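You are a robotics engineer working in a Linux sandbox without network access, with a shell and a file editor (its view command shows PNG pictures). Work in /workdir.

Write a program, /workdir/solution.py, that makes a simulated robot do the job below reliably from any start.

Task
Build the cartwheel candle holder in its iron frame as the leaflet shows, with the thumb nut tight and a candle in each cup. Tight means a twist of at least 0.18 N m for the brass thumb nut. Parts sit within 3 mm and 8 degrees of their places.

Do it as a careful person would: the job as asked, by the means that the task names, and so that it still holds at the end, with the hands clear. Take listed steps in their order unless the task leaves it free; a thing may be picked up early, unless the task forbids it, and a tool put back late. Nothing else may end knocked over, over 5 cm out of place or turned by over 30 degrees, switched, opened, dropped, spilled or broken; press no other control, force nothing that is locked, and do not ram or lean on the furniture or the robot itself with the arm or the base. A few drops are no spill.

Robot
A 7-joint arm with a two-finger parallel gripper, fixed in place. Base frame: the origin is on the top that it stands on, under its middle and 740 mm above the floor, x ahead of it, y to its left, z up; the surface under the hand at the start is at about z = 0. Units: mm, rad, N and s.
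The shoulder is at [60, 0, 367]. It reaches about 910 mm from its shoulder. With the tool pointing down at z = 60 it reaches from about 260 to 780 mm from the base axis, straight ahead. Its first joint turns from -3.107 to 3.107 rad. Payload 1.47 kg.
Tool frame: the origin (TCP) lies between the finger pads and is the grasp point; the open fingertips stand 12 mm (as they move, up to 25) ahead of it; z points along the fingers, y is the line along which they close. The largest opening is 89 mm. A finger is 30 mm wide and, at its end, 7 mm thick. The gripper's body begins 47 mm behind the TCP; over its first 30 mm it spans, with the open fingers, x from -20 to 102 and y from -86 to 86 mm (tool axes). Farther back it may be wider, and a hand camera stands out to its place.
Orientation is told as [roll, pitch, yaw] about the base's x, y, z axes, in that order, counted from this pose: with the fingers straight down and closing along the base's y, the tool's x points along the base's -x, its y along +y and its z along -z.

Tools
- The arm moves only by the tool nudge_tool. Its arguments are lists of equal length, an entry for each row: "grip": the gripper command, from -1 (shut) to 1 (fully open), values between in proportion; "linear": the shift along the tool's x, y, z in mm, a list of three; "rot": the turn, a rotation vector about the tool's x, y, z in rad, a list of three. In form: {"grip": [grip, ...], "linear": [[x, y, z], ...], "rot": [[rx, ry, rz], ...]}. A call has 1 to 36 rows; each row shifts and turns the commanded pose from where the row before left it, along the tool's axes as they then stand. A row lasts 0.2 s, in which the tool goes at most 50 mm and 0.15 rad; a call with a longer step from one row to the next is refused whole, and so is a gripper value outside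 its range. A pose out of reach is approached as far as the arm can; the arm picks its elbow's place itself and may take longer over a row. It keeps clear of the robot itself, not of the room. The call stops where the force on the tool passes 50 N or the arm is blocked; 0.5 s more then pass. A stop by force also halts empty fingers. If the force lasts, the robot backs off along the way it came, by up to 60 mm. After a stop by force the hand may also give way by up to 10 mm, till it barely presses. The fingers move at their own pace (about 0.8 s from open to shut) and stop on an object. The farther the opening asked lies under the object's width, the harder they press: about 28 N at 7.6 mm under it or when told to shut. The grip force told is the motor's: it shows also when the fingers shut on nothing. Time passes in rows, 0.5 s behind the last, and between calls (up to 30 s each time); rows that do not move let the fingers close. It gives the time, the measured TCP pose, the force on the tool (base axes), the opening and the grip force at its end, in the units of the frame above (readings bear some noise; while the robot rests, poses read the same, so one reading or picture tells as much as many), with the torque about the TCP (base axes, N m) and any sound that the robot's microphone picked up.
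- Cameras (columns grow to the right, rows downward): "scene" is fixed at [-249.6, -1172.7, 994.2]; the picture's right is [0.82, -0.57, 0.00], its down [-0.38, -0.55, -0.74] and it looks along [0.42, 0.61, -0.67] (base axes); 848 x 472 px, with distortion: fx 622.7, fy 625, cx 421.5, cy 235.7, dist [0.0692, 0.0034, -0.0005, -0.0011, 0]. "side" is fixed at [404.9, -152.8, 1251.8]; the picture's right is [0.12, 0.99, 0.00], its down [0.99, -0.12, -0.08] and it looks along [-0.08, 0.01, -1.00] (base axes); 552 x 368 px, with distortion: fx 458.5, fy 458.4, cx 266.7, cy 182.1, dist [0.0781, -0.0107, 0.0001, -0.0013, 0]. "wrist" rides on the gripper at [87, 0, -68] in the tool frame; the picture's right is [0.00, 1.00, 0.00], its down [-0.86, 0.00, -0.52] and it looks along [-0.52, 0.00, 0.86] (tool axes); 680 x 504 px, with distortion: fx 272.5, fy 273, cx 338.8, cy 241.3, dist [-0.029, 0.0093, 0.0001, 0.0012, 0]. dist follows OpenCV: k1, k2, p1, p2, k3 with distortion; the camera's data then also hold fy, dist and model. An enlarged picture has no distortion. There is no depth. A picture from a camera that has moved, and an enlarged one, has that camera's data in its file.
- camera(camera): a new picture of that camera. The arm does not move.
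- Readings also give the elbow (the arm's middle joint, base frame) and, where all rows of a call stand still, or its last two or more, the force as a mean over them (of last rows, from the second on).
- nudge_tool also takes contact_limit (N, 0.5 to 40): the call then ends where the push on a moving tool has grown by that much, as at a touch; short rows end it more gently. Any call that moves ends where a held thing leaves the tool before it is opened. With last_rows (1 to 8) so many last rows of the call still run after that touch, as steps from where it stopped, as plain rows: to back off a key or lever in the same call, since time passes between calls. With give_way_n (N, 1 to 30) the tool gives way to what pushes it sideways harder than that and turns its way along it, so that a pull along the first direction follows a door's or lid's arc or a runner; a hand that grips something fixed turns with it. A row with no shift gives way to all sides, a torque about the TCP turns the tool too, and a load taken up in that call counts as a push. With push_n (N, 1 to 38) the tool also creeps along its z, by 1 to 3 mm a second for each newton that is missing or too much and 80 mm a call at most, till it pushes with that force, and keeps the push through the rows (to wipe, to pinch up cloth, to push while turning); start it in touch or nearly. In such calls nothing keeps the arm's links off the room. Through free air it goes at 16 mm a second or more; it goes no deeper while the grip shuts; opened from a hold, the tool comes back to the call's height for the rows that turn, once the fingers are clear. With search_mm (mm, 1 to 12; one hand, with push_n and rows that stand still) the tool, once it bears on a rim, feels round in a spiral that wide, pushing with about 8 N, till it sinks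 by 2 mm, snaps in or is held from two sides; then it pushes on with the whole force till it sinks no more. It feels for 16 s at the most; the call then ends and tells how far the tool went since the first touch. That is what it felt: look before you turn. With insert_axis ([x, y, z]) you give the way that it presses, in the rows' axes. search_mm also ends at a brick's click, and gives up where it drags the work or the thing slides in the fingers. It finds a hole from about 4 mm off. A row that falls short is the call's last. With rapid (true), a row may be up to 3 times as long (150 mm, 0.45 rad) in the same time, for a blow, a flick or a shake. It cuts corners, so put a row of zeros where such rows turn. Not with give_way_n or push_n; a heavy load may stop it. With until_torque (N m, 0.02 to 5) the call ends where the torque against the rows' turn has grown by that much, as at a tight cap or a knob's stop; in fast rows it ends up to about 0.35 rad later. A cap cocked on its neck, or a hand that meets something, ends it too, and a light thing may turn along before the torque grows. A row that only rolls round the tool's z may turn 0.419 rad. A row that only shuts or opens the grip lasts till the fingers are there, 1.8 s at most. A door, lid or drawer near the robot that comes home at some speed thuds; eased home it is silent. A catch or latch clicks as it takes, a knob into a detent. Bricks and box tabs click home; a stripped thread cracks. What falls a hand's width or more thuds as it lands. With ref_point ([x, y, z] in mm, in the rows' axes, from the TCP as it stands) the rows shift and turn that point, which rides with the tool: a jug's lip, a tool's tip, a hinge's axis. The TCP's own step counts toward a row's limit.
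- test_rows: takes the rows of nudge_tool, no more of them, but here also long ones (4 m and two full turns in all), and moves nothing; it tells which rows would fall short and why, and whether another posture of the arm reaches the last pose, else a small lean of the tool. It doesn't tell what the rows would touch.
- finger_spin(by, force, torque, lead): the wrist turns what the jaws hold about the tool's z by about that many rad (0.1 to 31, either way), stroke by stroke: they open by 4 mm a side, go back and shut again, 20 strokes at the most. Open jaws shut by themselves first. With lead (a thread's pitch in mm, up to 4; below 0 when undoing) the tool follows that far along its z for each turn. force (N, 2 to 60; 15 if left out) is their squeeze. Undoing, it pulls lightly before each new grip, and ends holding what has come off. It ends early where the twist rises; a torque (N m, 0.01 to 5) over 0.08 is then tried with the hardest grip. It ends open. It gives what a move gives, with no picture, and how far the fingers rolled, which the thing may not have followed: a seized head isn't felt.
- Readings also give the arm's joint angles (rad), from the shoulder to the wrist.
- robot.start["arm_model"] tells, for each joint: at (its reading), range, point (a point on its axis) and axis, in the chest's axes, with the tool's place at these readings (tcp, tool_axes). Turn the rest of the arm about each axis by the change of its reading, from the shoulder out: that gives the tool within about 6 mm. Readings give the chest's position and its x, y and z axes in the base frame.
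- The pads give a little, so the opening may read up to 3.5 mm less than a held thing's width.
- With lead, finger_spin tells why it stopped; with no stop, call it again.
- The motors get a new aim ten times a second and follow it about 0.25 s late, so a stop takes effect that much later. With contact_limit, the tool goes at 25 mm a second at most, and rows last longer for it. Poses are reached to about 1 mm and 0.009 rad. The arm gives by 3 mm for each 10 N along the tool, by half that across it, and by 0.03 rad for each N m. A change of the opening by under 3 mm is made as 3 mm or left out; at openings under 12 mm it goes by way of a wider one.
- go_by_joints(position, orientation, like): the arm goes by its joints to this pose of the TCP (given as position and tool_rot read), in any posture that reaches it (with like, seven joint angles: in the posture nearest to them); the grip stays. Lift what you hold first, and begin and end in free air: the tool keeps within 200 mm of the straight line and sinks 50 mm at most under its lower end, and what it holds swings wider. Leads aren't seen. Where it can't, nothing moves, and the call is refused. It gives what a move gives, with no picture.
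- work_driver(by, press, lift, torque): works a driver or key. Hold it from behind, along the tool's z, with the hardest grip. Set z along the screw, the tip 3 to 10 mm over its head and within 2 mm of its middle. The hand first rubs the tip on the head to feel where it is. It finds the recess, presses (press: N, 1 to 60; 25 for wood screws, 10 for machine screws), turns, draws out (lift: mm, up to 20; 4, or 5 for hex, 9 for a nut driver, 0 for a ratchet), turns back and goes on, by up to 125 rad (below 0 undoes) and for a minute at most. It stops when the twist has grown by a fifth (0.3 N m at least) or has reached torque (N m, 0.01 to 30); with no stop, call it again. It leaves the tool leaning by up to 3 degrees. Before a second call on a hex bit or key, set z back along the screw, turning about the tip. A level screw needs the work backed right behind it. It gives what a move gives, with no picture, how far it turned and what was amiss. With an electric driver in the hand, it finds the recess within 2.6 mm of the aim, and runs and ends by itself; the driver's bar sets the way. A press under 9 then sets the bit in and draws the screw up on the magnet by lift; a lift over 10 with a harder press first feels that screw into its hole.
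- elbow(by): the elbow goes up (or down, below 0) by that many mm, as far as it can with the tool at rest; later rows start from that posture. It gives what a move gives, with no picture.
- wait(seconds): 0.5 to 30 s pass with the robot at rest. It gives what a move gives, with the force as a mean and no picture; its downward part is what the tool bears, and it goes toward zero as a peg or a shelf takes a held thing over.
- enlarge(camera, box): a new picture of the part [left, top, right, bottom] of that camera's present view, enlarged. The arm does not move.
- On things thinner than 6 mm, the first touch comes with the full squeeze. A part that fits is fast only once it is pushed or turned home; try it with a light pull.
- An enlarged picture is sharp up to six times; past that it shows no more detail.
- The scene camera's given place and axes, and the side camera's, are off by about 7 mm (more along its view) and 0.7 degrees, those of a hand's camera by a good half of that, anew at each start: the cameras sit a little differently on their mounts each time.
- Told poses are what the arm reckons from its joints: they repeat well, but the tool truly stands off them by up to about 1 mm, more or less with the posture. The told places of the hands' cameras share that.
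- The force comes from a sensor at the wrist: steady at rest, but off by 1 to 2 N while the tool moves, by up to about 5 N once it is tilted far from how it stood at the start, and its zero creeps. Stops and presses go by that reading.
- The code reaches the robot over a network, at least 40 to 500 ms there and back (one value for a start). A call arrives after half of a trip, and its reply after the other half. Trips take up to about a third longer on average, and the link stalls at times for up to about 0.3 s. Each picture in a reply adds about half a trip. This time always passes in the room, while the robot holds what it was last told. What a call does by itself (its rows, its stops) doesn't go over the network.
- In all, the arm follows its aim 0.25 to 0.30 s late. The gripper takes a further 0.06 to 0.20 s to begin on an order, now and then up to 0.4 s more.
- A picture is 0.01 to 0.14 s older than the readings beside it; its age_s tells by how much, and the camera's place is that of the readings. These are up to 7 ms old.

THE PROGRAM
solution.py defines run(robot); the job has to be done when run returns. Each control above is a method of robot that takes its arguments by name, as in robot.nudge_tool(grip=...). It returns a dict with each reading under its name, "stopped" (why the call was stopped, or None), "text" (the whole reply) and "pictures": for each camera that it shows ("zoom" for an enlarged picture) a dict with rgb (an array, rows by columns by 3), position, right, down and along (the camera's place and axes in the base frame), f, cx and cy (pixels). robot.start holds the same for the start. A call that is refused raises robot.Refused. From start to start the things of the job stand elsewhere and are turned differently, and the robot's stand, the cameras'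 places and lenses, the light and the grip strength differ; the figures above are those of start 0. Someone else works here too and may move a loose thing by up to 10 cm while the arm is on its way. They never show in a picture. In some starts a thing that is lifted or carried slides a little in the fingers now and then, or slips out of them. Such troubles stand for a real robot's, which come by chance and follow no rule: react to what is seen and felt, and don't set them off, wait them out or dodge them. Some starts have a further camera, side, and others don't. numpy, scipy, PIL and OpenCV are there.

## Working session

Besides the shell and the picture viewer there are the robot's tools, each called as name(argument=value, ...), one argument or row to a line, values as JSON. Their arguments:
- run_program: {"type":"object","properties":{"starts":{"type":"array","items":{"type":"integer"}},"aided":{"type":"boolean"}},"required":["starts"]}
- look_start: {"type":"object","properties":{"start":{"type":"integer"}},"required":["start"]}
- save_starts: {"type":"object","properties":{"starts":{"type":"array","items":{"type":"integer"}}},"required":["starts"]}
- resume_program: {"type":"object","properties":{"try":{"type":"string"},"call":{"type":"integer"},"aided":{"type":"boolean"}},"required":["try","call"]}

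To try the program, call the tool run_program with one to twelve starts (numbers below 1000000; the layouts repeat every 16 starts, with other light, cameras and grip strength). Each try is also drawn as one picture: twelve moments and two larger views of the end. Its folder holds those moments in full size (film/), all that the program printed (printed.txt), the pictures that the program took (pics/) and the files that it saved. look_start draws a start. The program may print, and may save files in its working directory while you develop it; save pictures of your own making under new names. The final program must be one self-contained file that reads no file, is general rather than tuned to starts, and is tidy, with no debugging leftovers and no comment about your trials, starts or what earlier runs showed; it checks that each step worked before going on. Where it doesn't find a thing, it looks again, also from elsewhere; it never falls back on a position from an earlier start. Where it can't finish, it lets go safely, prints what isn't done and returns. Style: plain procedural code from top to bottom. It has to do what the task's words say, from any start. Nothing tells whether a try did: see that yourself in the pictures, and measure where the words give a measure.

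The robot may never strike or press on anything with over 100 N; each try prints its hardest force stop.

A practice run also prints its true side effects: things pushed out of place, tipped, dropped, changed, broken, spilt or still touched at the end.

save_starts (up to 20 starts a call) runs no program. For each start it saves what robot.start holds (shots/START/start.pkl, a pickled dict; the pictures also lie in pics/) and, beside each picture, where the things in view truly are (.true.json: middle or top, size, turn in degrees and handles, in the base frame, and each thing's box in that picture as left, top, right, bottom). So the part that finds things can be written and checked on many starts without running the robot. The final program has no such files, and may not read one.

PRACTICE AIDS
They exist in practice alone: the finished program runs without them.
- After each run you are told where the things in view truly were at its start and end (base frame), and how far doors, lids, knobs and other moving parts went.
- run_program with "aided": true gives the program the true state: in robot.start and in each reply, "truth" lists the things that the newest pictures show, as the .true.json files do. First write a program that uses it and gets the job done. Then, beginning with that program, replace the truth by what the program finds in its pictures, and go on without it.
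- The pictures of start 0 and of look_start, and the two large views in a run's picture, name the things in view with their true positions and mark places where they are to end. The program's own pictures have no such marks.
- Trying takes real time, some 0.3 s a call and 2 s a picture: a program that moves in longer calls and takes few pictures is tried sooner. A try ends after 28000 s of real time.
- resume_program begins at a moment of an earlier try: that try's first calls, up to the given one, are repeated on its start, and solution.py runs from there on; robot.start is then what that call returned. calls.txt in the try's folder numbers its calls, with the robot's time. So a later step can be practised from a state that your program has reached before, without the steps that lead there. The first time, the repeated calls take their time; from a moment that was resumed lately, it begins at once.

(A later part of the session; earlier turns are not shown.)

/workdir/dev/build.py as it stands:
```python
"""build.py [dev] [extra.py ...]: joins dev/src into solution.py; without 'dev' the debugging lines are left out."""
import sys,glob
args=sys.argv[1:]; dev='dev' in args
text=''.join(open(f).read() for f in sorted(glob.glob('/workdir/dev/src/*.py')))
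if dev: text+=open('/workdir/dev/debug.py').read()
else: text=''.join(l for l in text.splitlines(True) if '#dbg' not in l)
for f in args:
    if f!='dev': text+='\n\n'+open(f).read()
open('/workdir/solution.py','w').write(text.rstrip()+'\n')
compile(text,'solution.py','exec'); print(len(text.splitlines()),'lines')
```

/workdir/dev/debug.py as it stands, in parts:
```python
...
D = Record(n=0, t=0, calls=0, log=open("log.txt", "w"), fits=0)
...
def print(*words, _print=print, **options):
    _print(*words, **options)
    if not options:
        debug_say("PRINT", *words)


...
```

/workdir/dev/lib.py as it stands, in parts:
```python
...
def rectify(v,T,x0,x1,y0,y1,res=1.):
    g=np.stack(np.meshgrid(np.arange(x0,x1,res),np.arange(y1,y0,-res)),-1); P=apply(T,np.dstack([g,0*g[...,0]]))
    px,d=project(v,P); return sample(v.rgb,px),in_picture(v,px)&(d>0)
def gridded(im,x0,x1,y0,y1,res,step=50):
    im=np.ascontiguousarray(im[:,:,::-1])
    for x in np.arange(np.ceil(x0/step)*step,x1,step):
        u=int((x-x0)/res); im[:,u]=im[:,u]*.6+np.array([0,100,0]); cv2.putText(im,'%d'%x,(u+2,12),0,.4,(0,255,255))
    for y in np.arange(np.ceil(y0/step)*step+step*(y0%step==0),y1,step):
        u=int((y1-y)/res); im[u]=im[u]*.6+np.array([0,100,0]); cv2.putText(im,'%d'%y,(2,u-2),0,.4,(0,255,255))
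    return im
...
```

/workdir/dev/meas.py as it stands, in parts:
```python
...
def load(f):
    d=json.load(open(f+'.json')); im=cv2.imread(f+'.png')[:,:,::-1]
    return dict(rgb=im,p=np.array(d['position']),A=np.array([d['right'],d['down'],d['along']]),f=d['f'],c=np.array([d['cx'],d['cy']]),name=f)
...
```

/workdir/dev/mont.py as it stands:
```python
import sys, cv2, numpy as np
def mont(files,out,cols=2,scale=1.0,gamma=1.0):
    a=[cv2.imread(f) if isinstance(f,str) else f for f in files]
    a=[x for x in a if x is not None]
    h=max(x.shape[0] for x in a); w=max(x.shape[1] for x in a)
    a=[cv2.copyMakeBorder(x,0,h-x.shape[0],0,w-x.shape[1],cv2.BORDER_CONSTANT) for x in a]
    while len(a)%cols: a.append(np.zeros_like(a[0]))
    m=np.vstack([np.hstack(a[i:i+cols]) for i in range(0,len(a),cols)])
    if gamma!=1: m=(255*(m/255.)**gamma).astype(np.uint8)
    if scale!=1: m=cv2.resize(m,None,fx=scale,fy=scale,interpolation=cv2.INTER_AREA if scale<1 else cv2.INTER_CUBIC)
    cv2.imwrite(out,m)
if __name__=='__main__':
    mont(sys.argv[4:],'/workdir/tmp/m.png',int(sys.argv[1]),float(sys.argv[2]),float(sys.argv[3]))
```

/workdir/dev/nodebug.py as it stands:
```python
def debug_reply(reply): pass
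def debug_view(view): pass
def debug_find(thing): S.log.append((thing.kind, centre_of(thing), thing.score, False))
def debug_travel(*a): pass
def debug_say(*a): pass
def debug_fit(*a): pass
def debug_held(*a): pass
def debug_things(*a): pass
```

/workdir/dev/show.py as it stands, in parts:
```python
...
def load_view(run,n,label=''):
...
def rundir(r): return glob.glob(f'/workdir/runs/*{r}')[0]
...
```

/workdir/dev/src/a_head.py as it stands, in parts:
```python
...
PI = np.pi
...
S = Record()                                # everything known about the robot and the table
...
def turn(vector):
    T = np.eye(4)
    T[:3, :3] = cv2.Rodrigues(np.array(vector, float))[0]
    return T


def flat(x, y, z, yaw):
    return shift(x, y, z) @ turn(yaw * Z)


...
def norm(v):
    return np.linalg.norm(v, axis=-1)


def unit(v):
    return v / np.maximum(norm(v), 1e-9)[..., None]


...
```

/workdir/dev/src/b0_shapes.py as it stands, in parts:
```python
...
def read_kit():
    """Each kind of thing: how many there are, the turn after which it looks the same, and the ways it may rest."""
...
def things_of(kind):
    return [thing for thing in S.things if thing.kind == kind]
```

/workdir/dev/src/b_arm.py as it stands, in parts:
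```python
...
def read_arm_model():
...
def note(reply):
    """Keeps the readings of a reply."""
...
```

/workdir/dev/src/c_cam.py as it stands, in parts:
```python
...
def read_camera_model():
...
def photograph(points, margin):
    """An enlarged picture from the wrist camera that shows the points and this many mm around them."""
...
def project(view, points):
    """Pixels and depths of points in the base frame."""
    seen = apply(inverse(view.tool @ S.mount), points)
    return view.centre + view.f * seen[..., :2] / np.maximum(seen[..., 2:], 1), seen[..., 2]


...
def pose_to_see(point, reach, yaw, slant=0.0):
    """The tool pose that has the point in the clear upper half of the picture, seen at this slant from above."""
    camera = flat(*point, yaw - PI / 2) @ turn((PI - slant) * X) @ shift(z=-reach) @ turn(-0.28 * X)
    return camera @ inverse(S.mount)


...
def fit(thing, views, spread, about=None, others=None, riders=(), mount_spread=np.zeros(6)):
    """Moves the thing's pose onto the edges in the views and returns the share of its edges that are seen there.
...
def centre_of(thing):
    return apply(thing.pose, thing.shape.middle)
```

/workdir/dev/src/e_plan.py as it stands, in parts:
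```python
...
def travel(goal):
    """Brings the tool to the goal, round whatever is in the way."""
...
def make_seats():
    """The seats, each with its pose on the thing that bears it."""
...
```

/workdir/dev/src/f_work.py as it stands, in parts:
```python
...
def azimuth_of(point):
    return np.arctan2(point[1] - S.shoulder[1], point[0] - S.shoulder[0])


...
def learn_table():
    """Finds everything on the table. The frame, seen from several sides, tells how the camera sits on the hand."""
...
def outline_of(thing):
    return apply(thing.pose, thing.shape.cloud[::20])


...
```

```bash
cd /workdir && ls runs; R=$(ls -d runs/*011_start0); grep -n -A12 "nut down" $R/log.txt | cut -c1-900 | head -60
```

```text
002_start0
003_start0
004_start0
005_start0
007_start0
008_start13
009_start17
009_start18
009_start19
009_start20
009_start22
009_start23
009_start24
009_start25
009_start26
009_start28
009_start30
009_start31
010_start0
011_start0
792:1804.0 c1090 p209 cpu189 nut down [-1.45  0.45 10.19] [-2.4  2.1 -1.5]
793-1868.7 c1091 p209 cpu189 spin [-0.65  0.55 11.59] None time_s: 1868.7
794-position: [327.9, -168.9, 91.4]
795-tool_rot: [-0.034, 0.096, -0.972]
796-ft_force: [-0.2, 0.1, -0.3]
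797-mean force: [-0.35, -0.12, -0.51]
798-moment: [0.01, -0.02, 0.0]
799-finger_gap: 41.4
800-gripper_force: 0.1
801-joint angles: [0.604, 0.328, -1.044, 2.67, 0.67, 0.501, 3.058]
802-elbow: [183.9, 29.9, 635.9]
803-chest position: [-0.1, -0.1, 367.1]
804-chest axes: [[1.0, 0.0, 0.0], [0.0, 1.0, 0.0], [0.0, 0.0, 1.0]]
```

```bash
cd /workdir && R=$(ls -d runs/*011_start0); grep -n -B14 "nut down" $R/log.txt | cut -c1-200 | head -30; sed -n '1070,1092p' $R/calls.txt | cut -c1-220
```

```text
778-1782.9 c1076 p204 cpu185    fit far0 nut [426.53 355.61  11.5 ] yaw 0.0 score 0.78 p 204
779-1782.9 c1076 p204 cpu185    fit far nut [427.42 353.13  11.5 ] yaw 0.0 score 0.82 p 204
780-1782.9 c1076 p204 cpu186 grip nut [427.42 353.13  11.5 ] cost 0.32 play 18 [ 0.   -0.    0.02]
781-1785.0 c1078 p205 cpu186    fit near nut [426.98 352.32  11.5 ] yaw 0.0 score 0.78 p 205
782-1789.5 c1081 p205 cpu186 gap 27.8 off [ 0.12 -0.22 -0.02]
783-1797.6 c1085 p207 cpu187 held 0.84 [-1.48  0.25  0.54] [-0.54 94.6  -0.88] gap 27.8
784-1797.6 c1085 p207 cpu188 frame 0.83 [ 0.03 -0.36 -0.17] [2.04 3.66 3.24]
785-1797.6 c1085 p207 cpu188    fit hover nut [ 322.1  -167.33   81.18] yaw -1.4 score 0.78 p 207
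786-1799.6 c1086 p207 cpu188 astray 14.13 left [-0.04  0.17  0.2 ] [1.39 0.8  1.97]
787-1799.6 c1088 p209 cpu188 held 0.84 [-0.01  0.   -0.05] [-1.24  6.68 -0.32] gap 27.8
788-1799.6 c1088 p209 cpu189 frame 0.84 [ 0.38 -0.16 -0.04] [-1.87 -1.82 -0.1 ]
789-1799.6 c1088 p209 cpu189    fit hover nut [ 325.58 -167.74   81.63] yaw -1.4 score 0.78 p 209
790-1801.7 c1089 p209 cpu189 astray 0.77 left [-0.65  0.45  0.19] [-0.42 -0.5  -0.01]
791-1804.0 c1090 p209 cpu189    stopped: stopped in row 8: the force on the tool changed by as much as was asked; the commanded pos
792:1804.0 c1090 p209 cpu189 nut down [-1.45  0.45 10.19] [-2.4  2.1 -1.5]
1070 1773.1 s nudge_tool
1071 1774.2 s nudge_tool
1072 1775.3 s nudge_tool
1073 1775.4 s enlarge
1074 1782.9 s nudge_tool
1075 1783.0 s enlarge
1076 1785.0 s nudge_tool
1077 1785.0 s enlarge
1078 1786.0 s nudge_tool
1079 1788.2 s nudge_tool
1080 1789.5 s nudge_tool
1081 1790.7 s nudge_tool
1082 1797.6 s nudge_tool
1083 1797.7 s enlarge
1084 1797.8 s enlarge
1085 1799.6 s nudge_tool
1086 1799.7 s enlarge
1087 1799.9 s enlarge
1088 1801.7 s nudge_tool
1089 1804.0 s nudge_tool
1090 1868.7 s finger_spin
1091 1930.5 s finger_spin
1092 1957.8 s finger_spin
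```

```bash
cd /workdir && R=$(ls -d runs/*011_start0); sed -n '804,860p' $R/log.txt | grep -v "^position\|^tool_rot\|^chest\|^elbow\|^joint" | cut -c1-500 | head -40; export OMP_NUM_THREADS=1; python3 dev/show.py 011_start0 2 1.0 205 207 209 209r
```

```text
fingers rolled: 19.199
strokes: 7
1930.5 c1092 p209 cpu189 spin [-0.95  0.35 10.59] None time_s: 1930.5
ft_force: [-0.1, 0.1, -0.1]
mean force: [-0.32, 0.15, 0.54]
moment: [-0.01, -0.01, 0.01]
finger_gap: 41.4
gripper_force: 0.0
fingers rolled: 15.708
strokes: 6
1957.8 c1093 p209 cpu189    stopped: the grip shut on nothing
1957.8 c1093 p209 cpu189 spin [ 0.25 -1.55 19.29] the grip shut on nothing time_s: 1957.8
ft_force: [-0.7, 0.4, 0.7]
mean force: [0.84, -0.58, 2.68]
moment: [0.0, -0.03, 0.0]
finger_gap: 0.0
gripper_force: 19.9
fingers rolled: 3.142
strokes: 2
stopped: the grip shut on nothing
1960.0 c1094 p209 cpu189    stopped: the jaws are shut, and hold nothing
1960.0 c1094 p209 cpu189 spin [ 0.25 -1.55 19.29] the jaws are shut, and hold nothing time_s: 1960.0
ft_force: [-0.2, 0.2, 0.1]
mean force: [-0.21, 0.1, 0.08]
moment: [-0.01, -0.03, -0.01]
finger_gap: 0.0
gripper_force: 19.8
fingers rolled: 0.0
strokes: 0
stopped: the jaws are shut, and hold nothing
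1962.1 c1095 p209 cpu189    stopped: the jaws are shut, and hold nothing
1962.1 c1095 p209 cpu189 spin [ 0.25 -1.55 19.29] the jaws are shut, and hold nothing time_s: 1962.1
ft_force: [-0.2, 0.2, 0.0]
mean force: [-0.22, 0.13, 0.02]
moment: [-0.02, -0.03, 0.0]
finger_gap: 0.0
```

View /workdir/tmp/m.png

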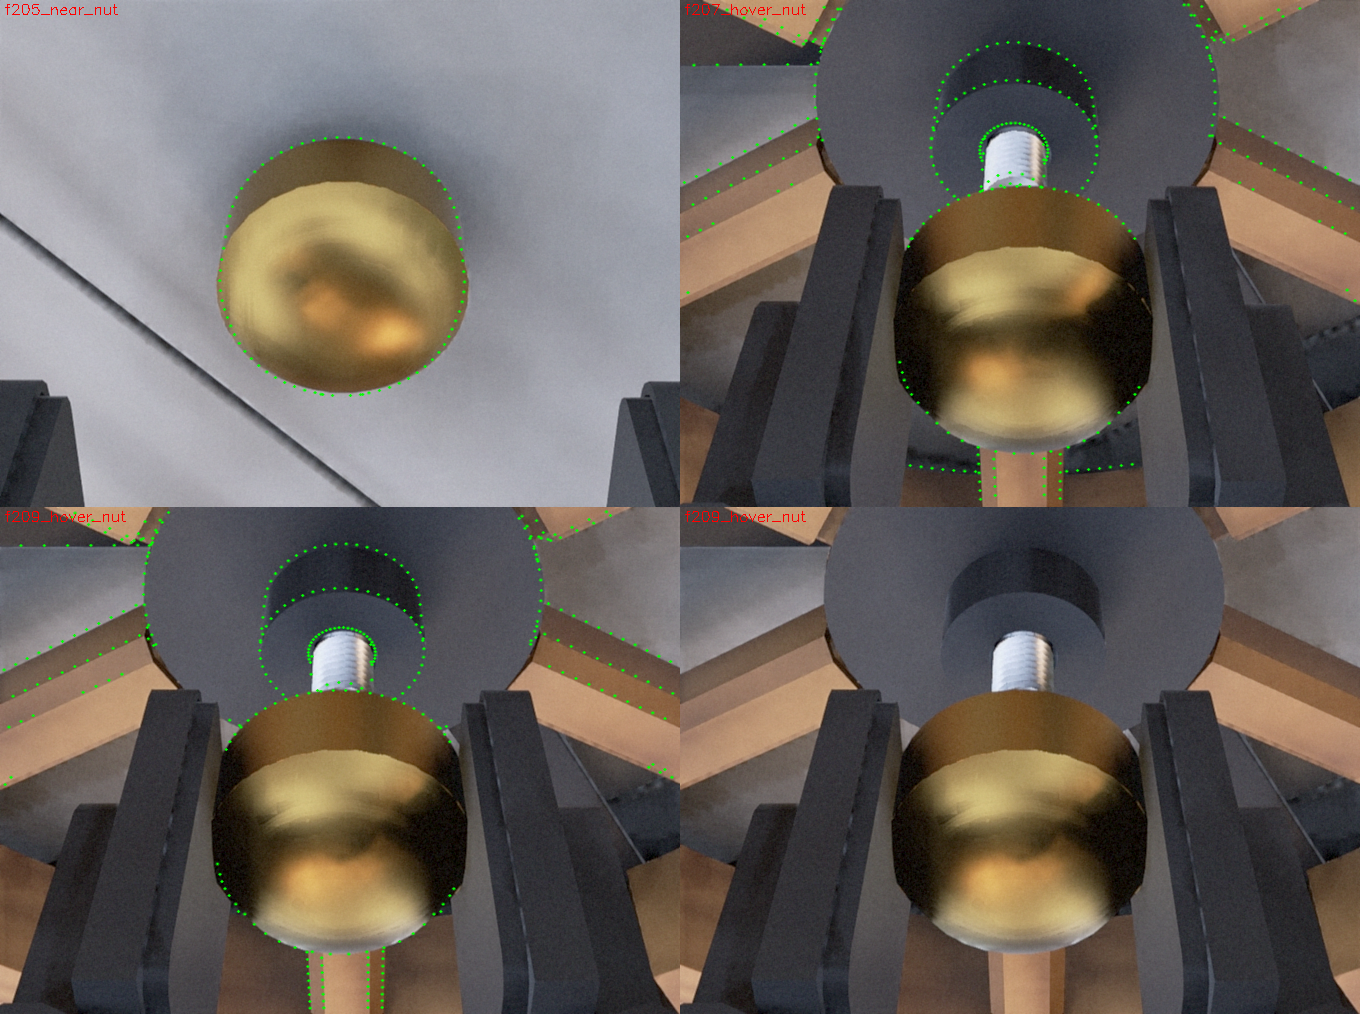

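```bash
cd /workdir && R=$(ls -d runs/*011_start0); ls $R | grep -v "^[vf][0-9]" ; ls $R/film | head -20; python3 - <<'E'
import json,glob
f=sorted(glob.glob('/workdir/shots/13/pics/*true.json')+glob.glob('/workdir/shots/13/*true.json'))
print(f)
d=json.load(open(f[0]))
for t in (d if isinstance(d,list) else d.get('things',d)):
    if any(k in str(t.get('name')) for k in ('nut','washer','cup','candle','frame')): print(t)
E
cat dev/refine.py; cat tmp/t6.py
```

```text
calls.txt
film
film.png
log.txt
pics
printed.txt
solution.py
00_0s.png
01_66s.png
02_145s.png
03_246s.png
04_341s.png
05_534s.png
06_731s.png
07_1059s.png
08_1240s.png
09_1524s.png
10_1783s.png
11_2241s.png
['/workdir/shots/13/pics/000_scene.true.json', '/workdir/shots/13/pics/000_side.true.json', '/workdir/shots/13/pics/000_wrist.true.json']
{'name': 'iron wheel frame', 'centre': [280.0, 153.0, 32.0], 'size': [289.0, 289.0, 63.0], 'yaw': 47.0, 'tilt': 0, 'foot_top_z': [0.0, 63.0], 'box': [362, 174, 496, 293]}
{'name': 'brass candle cup', 'centre': [710.0, 42.0, 18.0], 'size': [48.0, 48.0, 36.0], 'yaw': -133.0, 'tilt': 0, 'foot_top_z': [0.0, 36.0], 'box': [208, 249, 231, 271]}
{'name': 'beeswax candle', 'centre': [541.0, 67.0, 56.0], 'size': [22.0, 22.0, 102.0], 'yaw': -45.0, 'tilt': 0, 'foot_top_z': [5.0, 107.0], 'box': [289, 217, 307, 244]}
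{'name': 'brass candle cup', 'centre': [454.0, 46.0, 17.0], 'size': [48.0, 48.0, 36.0], 'yaw': -84.0, 'tilt': 39, 'foot_top_z': [-18.0, 51.0], 'box': [327, 209, 346, 230]}
{'name': 'beeswax candle', 'centre': [598.0, 11.0, 56.0], 'size': [22.0, 22.0, 102.0], 'yaw': -45.0, 'tilt': 0, 'foot_top_z': [5.0, 107.0], 'box': [254, 205, 273, 233]}
{'name': 'brass candle cup', 'centre': [731.0, -104.0, 18.0], 'size': [48.0, 48.0, 36.0], 'yaw': 12.0, 'tilt': 0, 'foot_top_z': [0.0, 36.0], 'box': [182, 199, 205, 219]}
{'name': 'beeswax candle', 'centre': [654.0, -46.0, 56.0], 'size': [22.0, 22.0, 102.0], 'yaw': -45.0, 'tilt': 0, 'foot_top_z': [5.0, 107.0], 'box': [219, 192, 241, 221]}
"""Joint regression of the edge rings of a shape over many views."""
exec(open('/workdir/dev/show.py').read().split("if __name__")[0])
def rows(thing,view,others,classify,reach=1.2):
    about=shift(*centre_of(thing))
    f=edge_profiles(thing,view,others,about,reach)
    if not f: return None
    P=visible_edges(thing,view,others)[0]; L=apply(inverse(thing.pose),P)
    off,clear=nearest_edges(f)
    local=f.rates[:,:3]@thing.pose[:3,:3]
    items=[classify(p) for p in L]     # list of (name, direction) pairs for each point
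    return Record(off=off,clear=clear,w=f.weights,rates=f.rates,local=local,items=items,scale=f.scale)
def solve(obs,prior=1.5):
    """obs: list of (rows, {group name: (columns of rates, sd)})"""
    idx={}; sd=[]
    def col(n,s):
        if n not in idx: idx[n]=len(sd); sd.append(s)
        return idx[n]
    I,J,Vv,y,w,noise=[],[],[],[],[],[]; r=0
    for o,groups in obs:
        n=len(o.off)
        for g,(cols,sds) in groups.items():
            for c,s in zip(cols,sds):
                if s>0: I+=list(range(r,r+n)); J+=[col((g,c),s)]*n; Vv+=list(o.rates[:,c])
        for i,its in enumerate(o.items):
            for name,d in its: I.append(r+i); J.append(col(name,prior)); Vv.append(o.local[i]@d)
        y+=list(o.off); w+=list(o.clear*(o.w>0)*min(1,150/n)); noise+=[np.hypot(.4,.12*o.scale)]*n; r+=n
    from scipy import sparse
    A=sparse.csr_matrix((Vv,(I,J)),shape=(r,len(sd))); y,w,noise,sd=map(np.array,(y,w,noise,sd)); x=np.zeros(len(sd))
    for it in range(25):
        k=max(1,4-it/4); m=(y-A@x)/noise/k; ww=w/(1+m**2)/noise**2
        H=(A.T@sparse.diags(ww)@A).toarray()+np.diag(1/sd**2); x=np.linalg.solve(H,A.T@(ww*y))
    C=np.sqrt(np.diag(np.linalg.inv(H)))
    return {n:(x[i],C[i]) for n,i in idx.items()}
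def rings(p,tag=''):
    r=np.hypot(p[0],p[1]); n=f'{tag}r{r:5.0f} z{p[2]:5.1f}'
    return [(n+' dr',np.array([p[0],p[1],0])/max(r,1e-6)),(n+' dz',Z)]
exec(open('/workdir/dev/refine.py').read())
offline(0); read_kit()
def cl(p):
    r=np.hypot(p[0],p[1]); a=np.arctan2(p[1],p[0]); k=np.round((a-PI/3)/(2*PI/3)); R=turn((PI/3+k*2*PI/3)*Z)[:3,:3]; q=R.T@p
    if abs(abs(q[1])-9)<.01 and q[0]>19: return [(f'arm z{p[2]:.1f} dy',R@Y*np.sign(q[1])),(f'arm z{p[2]:.1f} dz',Z)] if min(abs(p[2]-9),abs(p[2]-11.9))<.01 else []
    if abs(q[1])<4.01 and q[0]>113 and p[2]>12.1 and abs(p[2]-24)>.01:
        if min(abs(p[2]-28),abs(p[2]-34))<.01 and 113.6<q[0]<141.4: return [(f'div z{p[2]:.1f} dy',R@Y*np.sign(q[1])),(f'div z{p[2]:.1f} dz',Z)]
        return [(f'div end{q[0]:.0f}',R@X)] if min(abs(q[0]-113.5),abs(q[0]-141.5))<.01 else []
    for R0 in (144.5,141.5,120,27):
        if abs(r-R0)<.2 and min(abs(p[2]-z) for z in (9,12,24))<.01: return rings(np.r_[p[:2]*R0/r,p[2]])
    if r<4 and p[2]>61.9: return rings(p,'stud')
    if r<4: return [('stud r',np.r_[p[:2]/r,0])]
    if r<10 and min(abs(p[2]-z) for z in (12,29,35))<.01: return [(f'hex z{p[2]:.0f} dr',np.r_[p[:2]/r,0]),(f'hex z{p[2]:.0f} dz',Z)]
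    return []
obs=[]
for s in SURVEYS:
    V,F=calibrated(s); read_kit(); read_white(V[:8])
    for k,p in pickle.load(open(f'tmp/things{s}.pkl','rb'))[2:]: S.things.append(make_thing(k,p))
    fr=things_of('frame')[0]; fr.pose=F
    for t in [fr]+things_of('rim')+things_of('hub'):
        if t is not fr: fit(t,V,[1,1,0,0,0,.01])
        for i,v in enumerate(V):
            o=rows(t,v,[x for x in S.things if x is not t],cl if t is fr else (lambda p:[]),1.5)
            if o: obs.append((o,{(s,id(t)):(range(6),[2,2,0,0,0,.01]),(s,'m'):(range(6,12),[2,2,2,.005,.005,.005]),(s,'v',i):(range(6,12),[.2,.2,.2,.0007,.0007,.0007])}))
run=rundir('010_start0')
for n in range(8,30):
    v=load_view(run,n)
    if n<15: continue
    fr=things_of('frame')[0]
    o=rows(fr,v,[x for x in S.things if x is not fr],cl,1.5)
    if o: obs.append((o,{(0,n):(range(6),[2,2,2,.005,.005,.01])}))
res=solve(obs)
for n in sorted(k for k in res if isinstance(k,str)): print(n,'%.2f +- %.2f'%res[n])
print([round(res[((s,'m'),8)][0],2) for s in SURVEYS])
```

```bash
cd /workdir && python3 - <<'E'
import json,glob
for f in sorted(glob.glob('/workdir/shots/13/pics/*true.json')):
  d=json.load(open(f))
  for t in (d if isinstance(d,list) else d.get('things',d)):
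    if any(k in str(t.get('name')) for k in ('nut','washer')): print(t)
E
R=$(ls -d runs/*011_start0); grep -n "fit near\|fit far \|fit hover nut\|fit .* washer" $R/log.txt | tail -8 | cut -c1-120; ls $R/pics | tail -3; cat dev/lib.py | head -60
```

```text
764:1751.7 c1059 p199 cpu180    fit far washer [498.18 196.     6.5 ] yaw 0.0 score 0.95 p 199
766:1753.9 c1061 p200 cpu181    fit near washer [497.86 195.79   6.5 ] yaw 0.0 score 0.94 p 200
770:1766.0 c1068 p202 cpu183    fit hover washer [ 325.31 -166.84   78.37] yaw -1.13 score 0.94 p 202
776:1775.3 c1074 p203 cpu184    fit seated washer [ 326.12 -167.95   46.01] yaw -1.13 score 0.94 p 203
779:1782.9 c1076 p204 cpu185    fit far nut [427.42 353.13  11.5 ] yaw 0.0 score 0.82 p 204
781:1785.0 c1078 p205 cpu186    fit near nut [426.98 352.32  11.5 ] yaw 0.0 score 0.78 p 205
785:1797.6 c1085 p207 cpu188    fit hover nut [ 322.1  -167.33   81.18] yaw -1.4 score 0.78 p 207
789:1799.6 c1088 p209 cpu189    fit hover nut [ 325.58 -167.74   81.63] yaw -1.4 score 0.78 p 209
987_zoom.png
990_zoom.json
990_zoom.png
import glob,pickle,sys,json
for _f in sorted(glob.glob('/workdir/dev/src/*.py')): exec(compile(open(_f).read(),_f,'exec'))
np.set_printoptions(precision=2,suppress=True,linewidth=160)
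def offline(start=0):
    S.robot=Record(start=pickle.load(open(f'/workdir/shots/{start}/start.pkl','rb')))
    read_arm_model()
M0=np.eye(4); _a=np.arcsin(.5184); M0[:3,:3]=np.array([[0,1,0],[-np.cos(_a),0,-np.sin(_a)],[-np.sin(_a),0,np.cos(_a)]]).T; M0[:3,3]=86.5,0,-67
def load_survey(s,told=False):
    f=glob.glob(f'/workdir/runs/00[89]_start{s}/views.pkl')[0]
    V=pickle.load(open(f,'rb'))
    S.mount=inverse(V[10]['tool'])@V[10]['told']
    return [make_view(v['rgb'],v['f'],v['centre'],v['told']@inverse(S.mount) if told else v['tool'],v['gap']) for v in V]
def load_json(f,gap=88.8):
    d=json.load(open(f+'.json')); im=np.ascontiguousarray(cv2.imread(f+'.png')[:,:,::-1])
    T=shift(*d['position']); T[:3,:3]=Rotation.from_matrix(np.array([d['right'],d['down'],d['along']]).T).as_matrix()
    return make_view(im,d['f'],(d['cx'],d['cy']),T@inverse(M0),gap)
def overlay(view,things,k=1.5,gamma=0.7,others=None,crop=None):
    im=(255*(view.rgb[:,:,::-1]/255.)**gamma).astype(np.uint8); im=cv2.resize(im,None,fx=k,fy=k,interpolation=cv2.INTER_CUBIC)
    allp=[]
    for t in things:
        P,_,_,_=visible_edges(t,view,[o for o in (things if others is None else others) if o is not t])
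        px=(project(view,P)[0]+.5)*k-.5; allp.append(px)
        for u in px: cv2.circle(im,(int(round(u[0]*16)),int(round(u[1]*16))),14,(0,255,0),-1,cv2.LINE_AA,4)
    if crop:
        a=np.vstack(allp); lo=np.maximum(a.min(0)-crop,0).astype(int); hi=(a.max(0)+crop).astype(int); im=im[lo[1]:hi[1],lo[0]:hi[0]]
    return im
sys.path.insert(0,'/workdir/dev')
from mont import mont
def truth(s):
    out=[]
    for c in ('side','scene'):
        try: out+= [t for t in json.load(open(f'/workdir/shots/{s%16}/pics/000_{c}.true.json'))['things'] if not any(t['centre']==o['centre'] for o in out)]
        except FileNotFoundError: pass
    return out
SURVEYS=[13,17,18,19,20,22,23,24,25,26,28,30,31]
def truth_things(s,shapes):
    out=[]
    for t in truth(s):
        n=t['name']; c=t['centre']; y=np.radians(t['yaw'])
        k=[k for k in ('frame','rim','hub','spoke','cup','beeswax') if k in n][0]; k={'beeswax':'candle'}.get(k,k)
        T=flat(c[0],c[1],t['foot_top_z'][0],y)
        if k=='rim': T=T@shift(-100.5)
        if k=='spoke': T=T@shift(z=7.5)
        out.append(Record(kind=k,shape=shapes.get(k),pose=T,tilt=t['tilt']))
    return out
S.white=np.array([.6,.6,.6],np.float32)
def calibrated(s):
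    V=load_survey(s,1); S.mount,F=pickle.load(open('/workdir/dev/cals.pkl','rb'))[s]
    return V,F
def rectify(v,T,x0,x1,y0,y1,res=1.):
    g=np.stack(np.meshgrid(np.arange(x0,x1,res),np.arange(y1,y0,-res)),-1); P=apply(T,np.dstack([g,0*g[...,0]]))
    px,d=project(v,P); return sample(v.rgb,px),in_picture(v,px)&(d>0)
def gridded(im,x0,x1,y0,y1,res,step=50):
    im=np.ascontiguousarray(im[:,:,::-1])
    for x in np.arange(np.ceil(x0/step)*step,x1,step):
        u=int((x-x0)/res); im[:,u]=im[:,u]*.6+np.array([0,100,0]); cv2.putText(im,'%d'%x,(u+2,12),0,.4,(0,255,255))
    for y in np.arange(np.ceil(y0/step)*step+step*(y0%step==0),y1,step):
        u=int((y1-y)/res); im[u]=im[u]*.6+np.array([0,100,0]); cv2.putText(im,'%d'%y,(2,u-2),0,.4,(0,255,255))
    return im
exec(open('/workdir/dev/nodebug.py').read())
```

View /workdir/runs/011_start0/film.png

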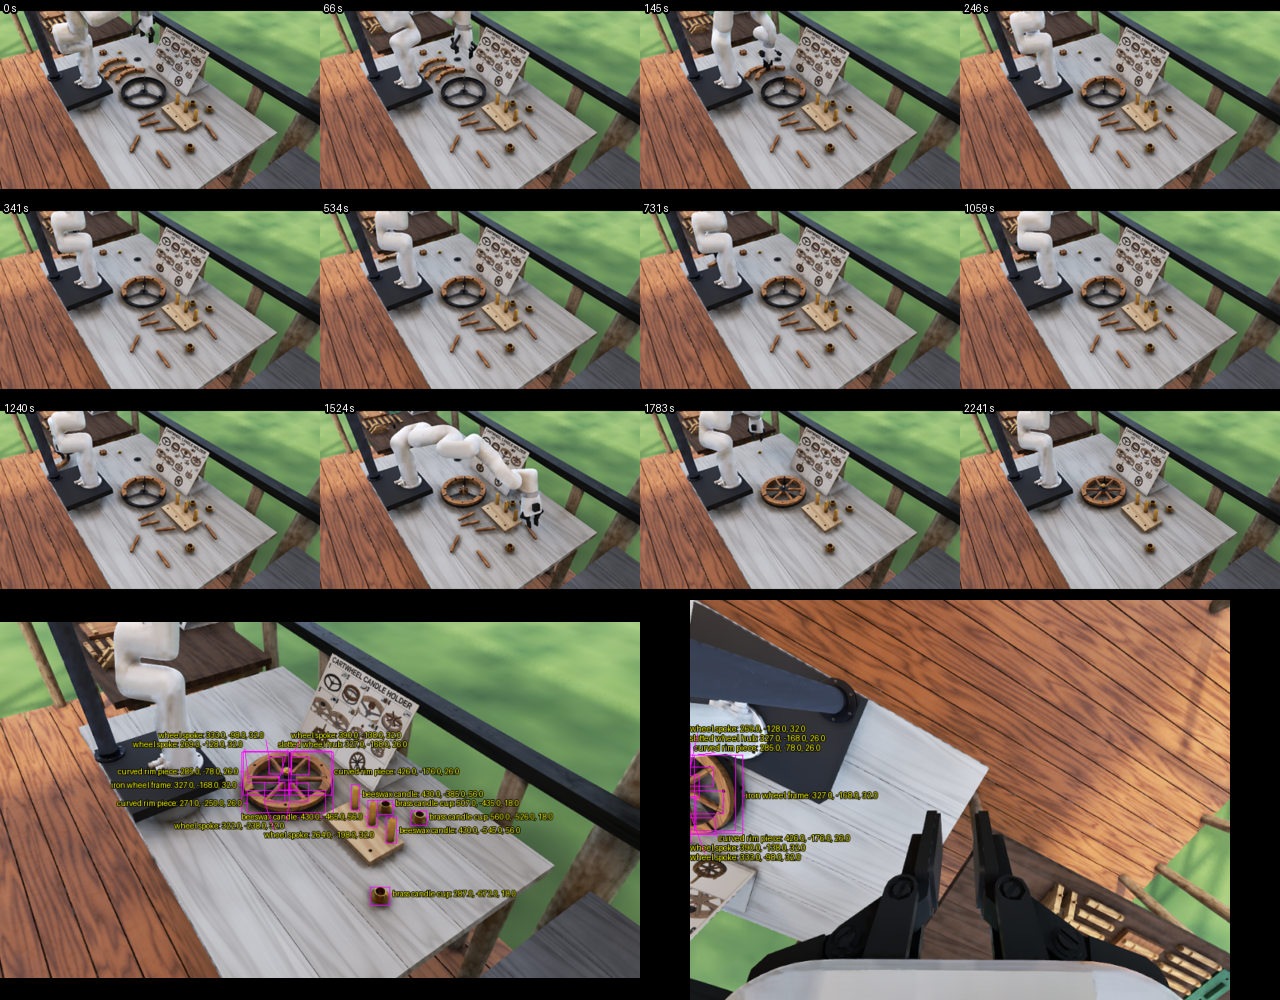

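```bash
cd /workdir && cat > tmp/x_shapes.py <<'E'
def run(robot):
    S.robot, S.dice, S.load, S.last_seen, S.whim, S.failures = robot, np.random.default_rng(0), None, {}, 0, 0
    note(robot.start)
    S.aim, S.opening = S.tool, 88.8
    read_arm_model(); read_camera_model(); read_kit(); learn_table(); make_seats()
    for kind in ("nut", "washer", "cup", "candle"):
        for part in sorted(things_of(kind), key=lambda t: norm(centre_of(t)[:2] - S.shoulder[:2]))[:3 if kind == "cup" else 1]:
            c = centre_of(part); n0 = D.n
            for slant, dist in ((0.1, 170), (0.6, 180), (1.0, 200), (1.25, 260)):
                done = 0
                for yaw in azimuth_of(c) + np.array([PI, 2.2, -2.2, 1.5, -1.5, 0, 0.8, -0.8]):
                    try:
                        travel(pose_to_see(c, dist, yaw, slant))
                    except Trouble:
                        continue
                    photograph(outline_of(part), 8); done += 1
                    if done == 2: break
            print(kind, c.round(), part.pose[2, 2].round(2), n0 + 1, D.n)
E
python3 dev/build.py dev tmp/x_shapes.py
```

```text
1449 lines
```

run_program(
  starts=[13],
)

```text
start 13: the program ran to its end; ended at 520 s after 136 calls; force stops 0; side effects: none; picture: runs/012_start13/film.png
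truly, at the start (base frame, mm): iron wheel frame middle [280.0, 153.0, 32.0], turned 47.0 degrees; curved rim piece middle [132.0, 292.0, 13.0], turned 135.0 degrees; brass candle cup middle [710.0, 42.0, 18.0], turned -133.0 degrees; beeswax candle middle [541.0, 67.0, 56.0], turned -45.0 degrees; curved rim piece middle [84.0, 340.0, 13.0], turned 135.0 degrees; brass candle cup middle [454.0, 46.0, 17.0], turned -84.0 degrees; beeswax candle middle [598.0, 11.0, 56.0], turned -45.0 degrees; curved rim piece middle [37.0, 400.0, 13.0], turned 134.0 degrees; brass candle cup middle [731.0, -104.0, 18.0], turned 12.0 degrees; beeswax candle middle [654.0, -46.0, 56.0], turned -45.0 degrees; slotted wheel hub middle [27.0, 555.0, 13.0], turned -78.0 degrees; wheel spoke middle [373.0, -77.0, 8.0], turned 15.0 degrees; wheel spoke middle [508.0, 185.0, 8.0], turned 139.0 degrees; wheel spoke middle [335.0, -318.0, 8.0], turned -172.0 degrees; wheel spoke middle [285.0, -144.0, 8.0], turned 146.0 degrees; wheel spoke middle [465.0, -158.0, 8.0], turned 156.0 degrees
truly, at the end (base frame, mm): iron wheel frame middle [280.0, 153.0, 32.0], turned 47.0 degrees; curved rim piece middle [132.0, 292.0, 13.0], turned 135.0 degrees; brass candle cup middle [710.0, 42.0, 18.0], turned -133.0 degrees; beeswax candle middle [541.0, 67.0, 56.0], turned -45.0 degrees; curved rim piece middle [84.0, 340.0, 13.0], turned 135.0 degrees; brass candle cup middle [454.0, 46.0, 17.0], turned -84.0 degrees; beeswax candle middle [598.0, 11.0, 56.0], turned -45.0 degrees; curved rim piece middle [37.0, 400.0, 13.0], turned 134.0 degrees; brass candle cup middle [731.0, -104.0, 18.0], turned 12.0 degrees; beeswax candle middle [654.0, -46.0, 56.0], turned -45.0 degrees; slotted wheel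 hub middle [27.0, 555.0, 13.0], turned -78.0 degrees; wheel spoke middle [373.0, -77.0, 8.0], turned 15.0 degrees; wheel spoke middle [508.0, 185.0, 8.0], turned 139.0 degrees; wheel spoke middle [335.0, -318.0, 8.0], turned -172.0 degrees; wheel spoke middle [285.0, -144.0, 8.0], turned 146.0 degrees; wheel spoke middle [465.0, -158.0, 8.0], turned 156.0 degrees
nut [185. 614.  12.] 1.0 13 20
washer [-123.  488.    6.] 1.0 21 28
cup [454.  45.  16.] 0.77 29 36
cup [709.  41.  16.] 0.77 37 42
cup [ 733. -105.   18.] 1.0 43 50
candle [541.  65.  58.] 1.0 51 58
```

```bash
cd /workdir && export OMP_NUM_THREADS=1 && python3 dev/show.py 012_start13 4 0.6 13 15 17 19 21 25 27 28 43 45 47 49 29 33 37 41
```

```text
(no output)
```

View /workdir/tmp/m.png

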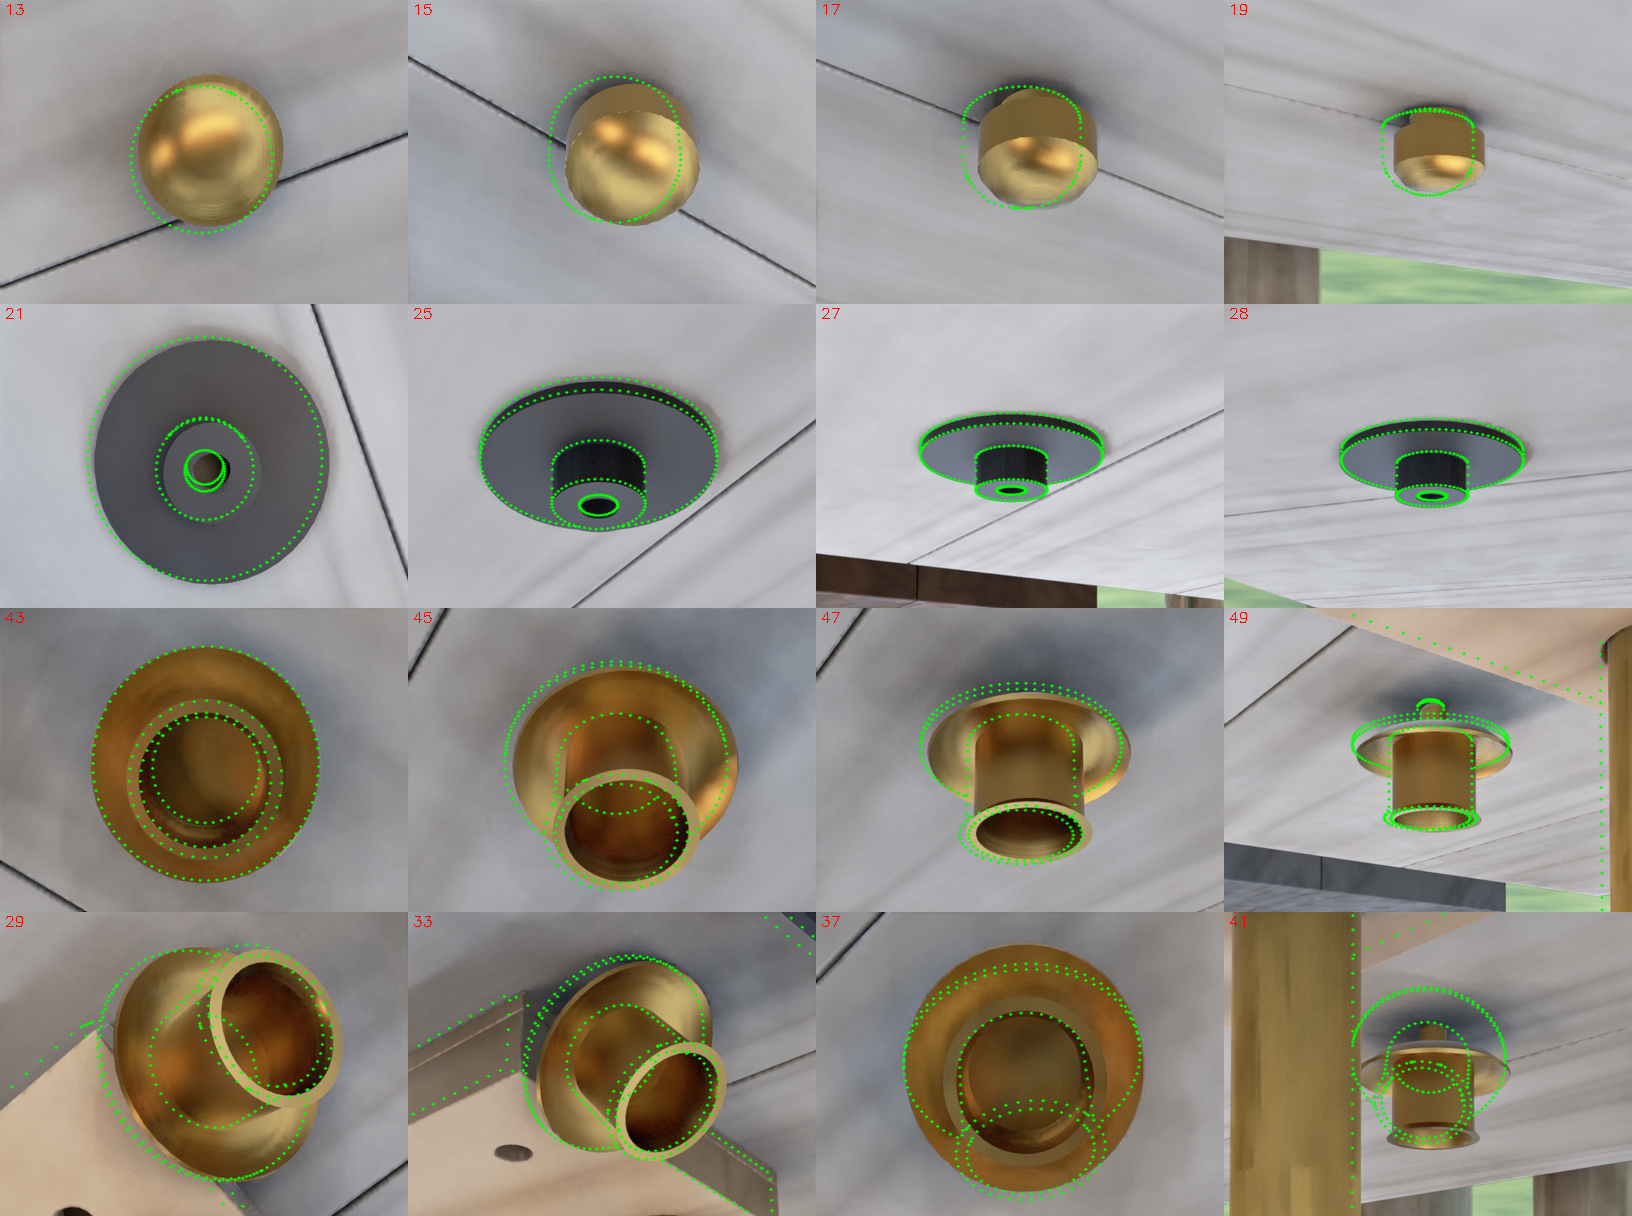

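```bash
cd /workdir && export OMP_NUM_THREADS=1 && cat > tmp/t7.py <<'E'
exec(open('/workdir/dev/refine.py').read())
run=rundir('012_start13'); ims=[]
def side(kind,ns,show,half,top,pose=None):
    V=[load_view(run,n) for n in ns]
    t=min(things_of(kind),key=lambda t:norm(project(V[0],centre_of(t))[0]-[340,252]))
    if pose is not None: t.pose=flat(*centre_of(t)[:2],0,0)
    for n in show:
        v=V[ns.index(n)]; p0=t.pose
        fit(t,V,[2,2,0,0,0,0]); fit(t,[v],[1,1,0,0,0,0])
        e=(v.tool@S.mount)[:3,3]-t.pose[:3,3]; T=flat(*t.pose[:3,3],np.arctan2(e[1],e[0])+PI/2)@turn(PI/2*X)
        res=2*half/640
        im=rectify(v,T,-half,half,-8,top,res)[0]; im=(255*(im/255.)**.7).astype(np.uint8)
        ims.append(gridded(im,-half,half,-8,top,res,5)); print(n,np.degrees(np.arcsin(unit(e)[2])))
side('nut',list(range(13,21)),[19,20],22,30)
side('cup',list(range(43,51)),[49,50],30,44)
mont(ims,'tmp/m.png',2)
E
python3 tmp/t7.py
```

```text
19 20.90283744542064
20 20.91098870659235
49 22.013798743076965
50 21.680443970223667
```

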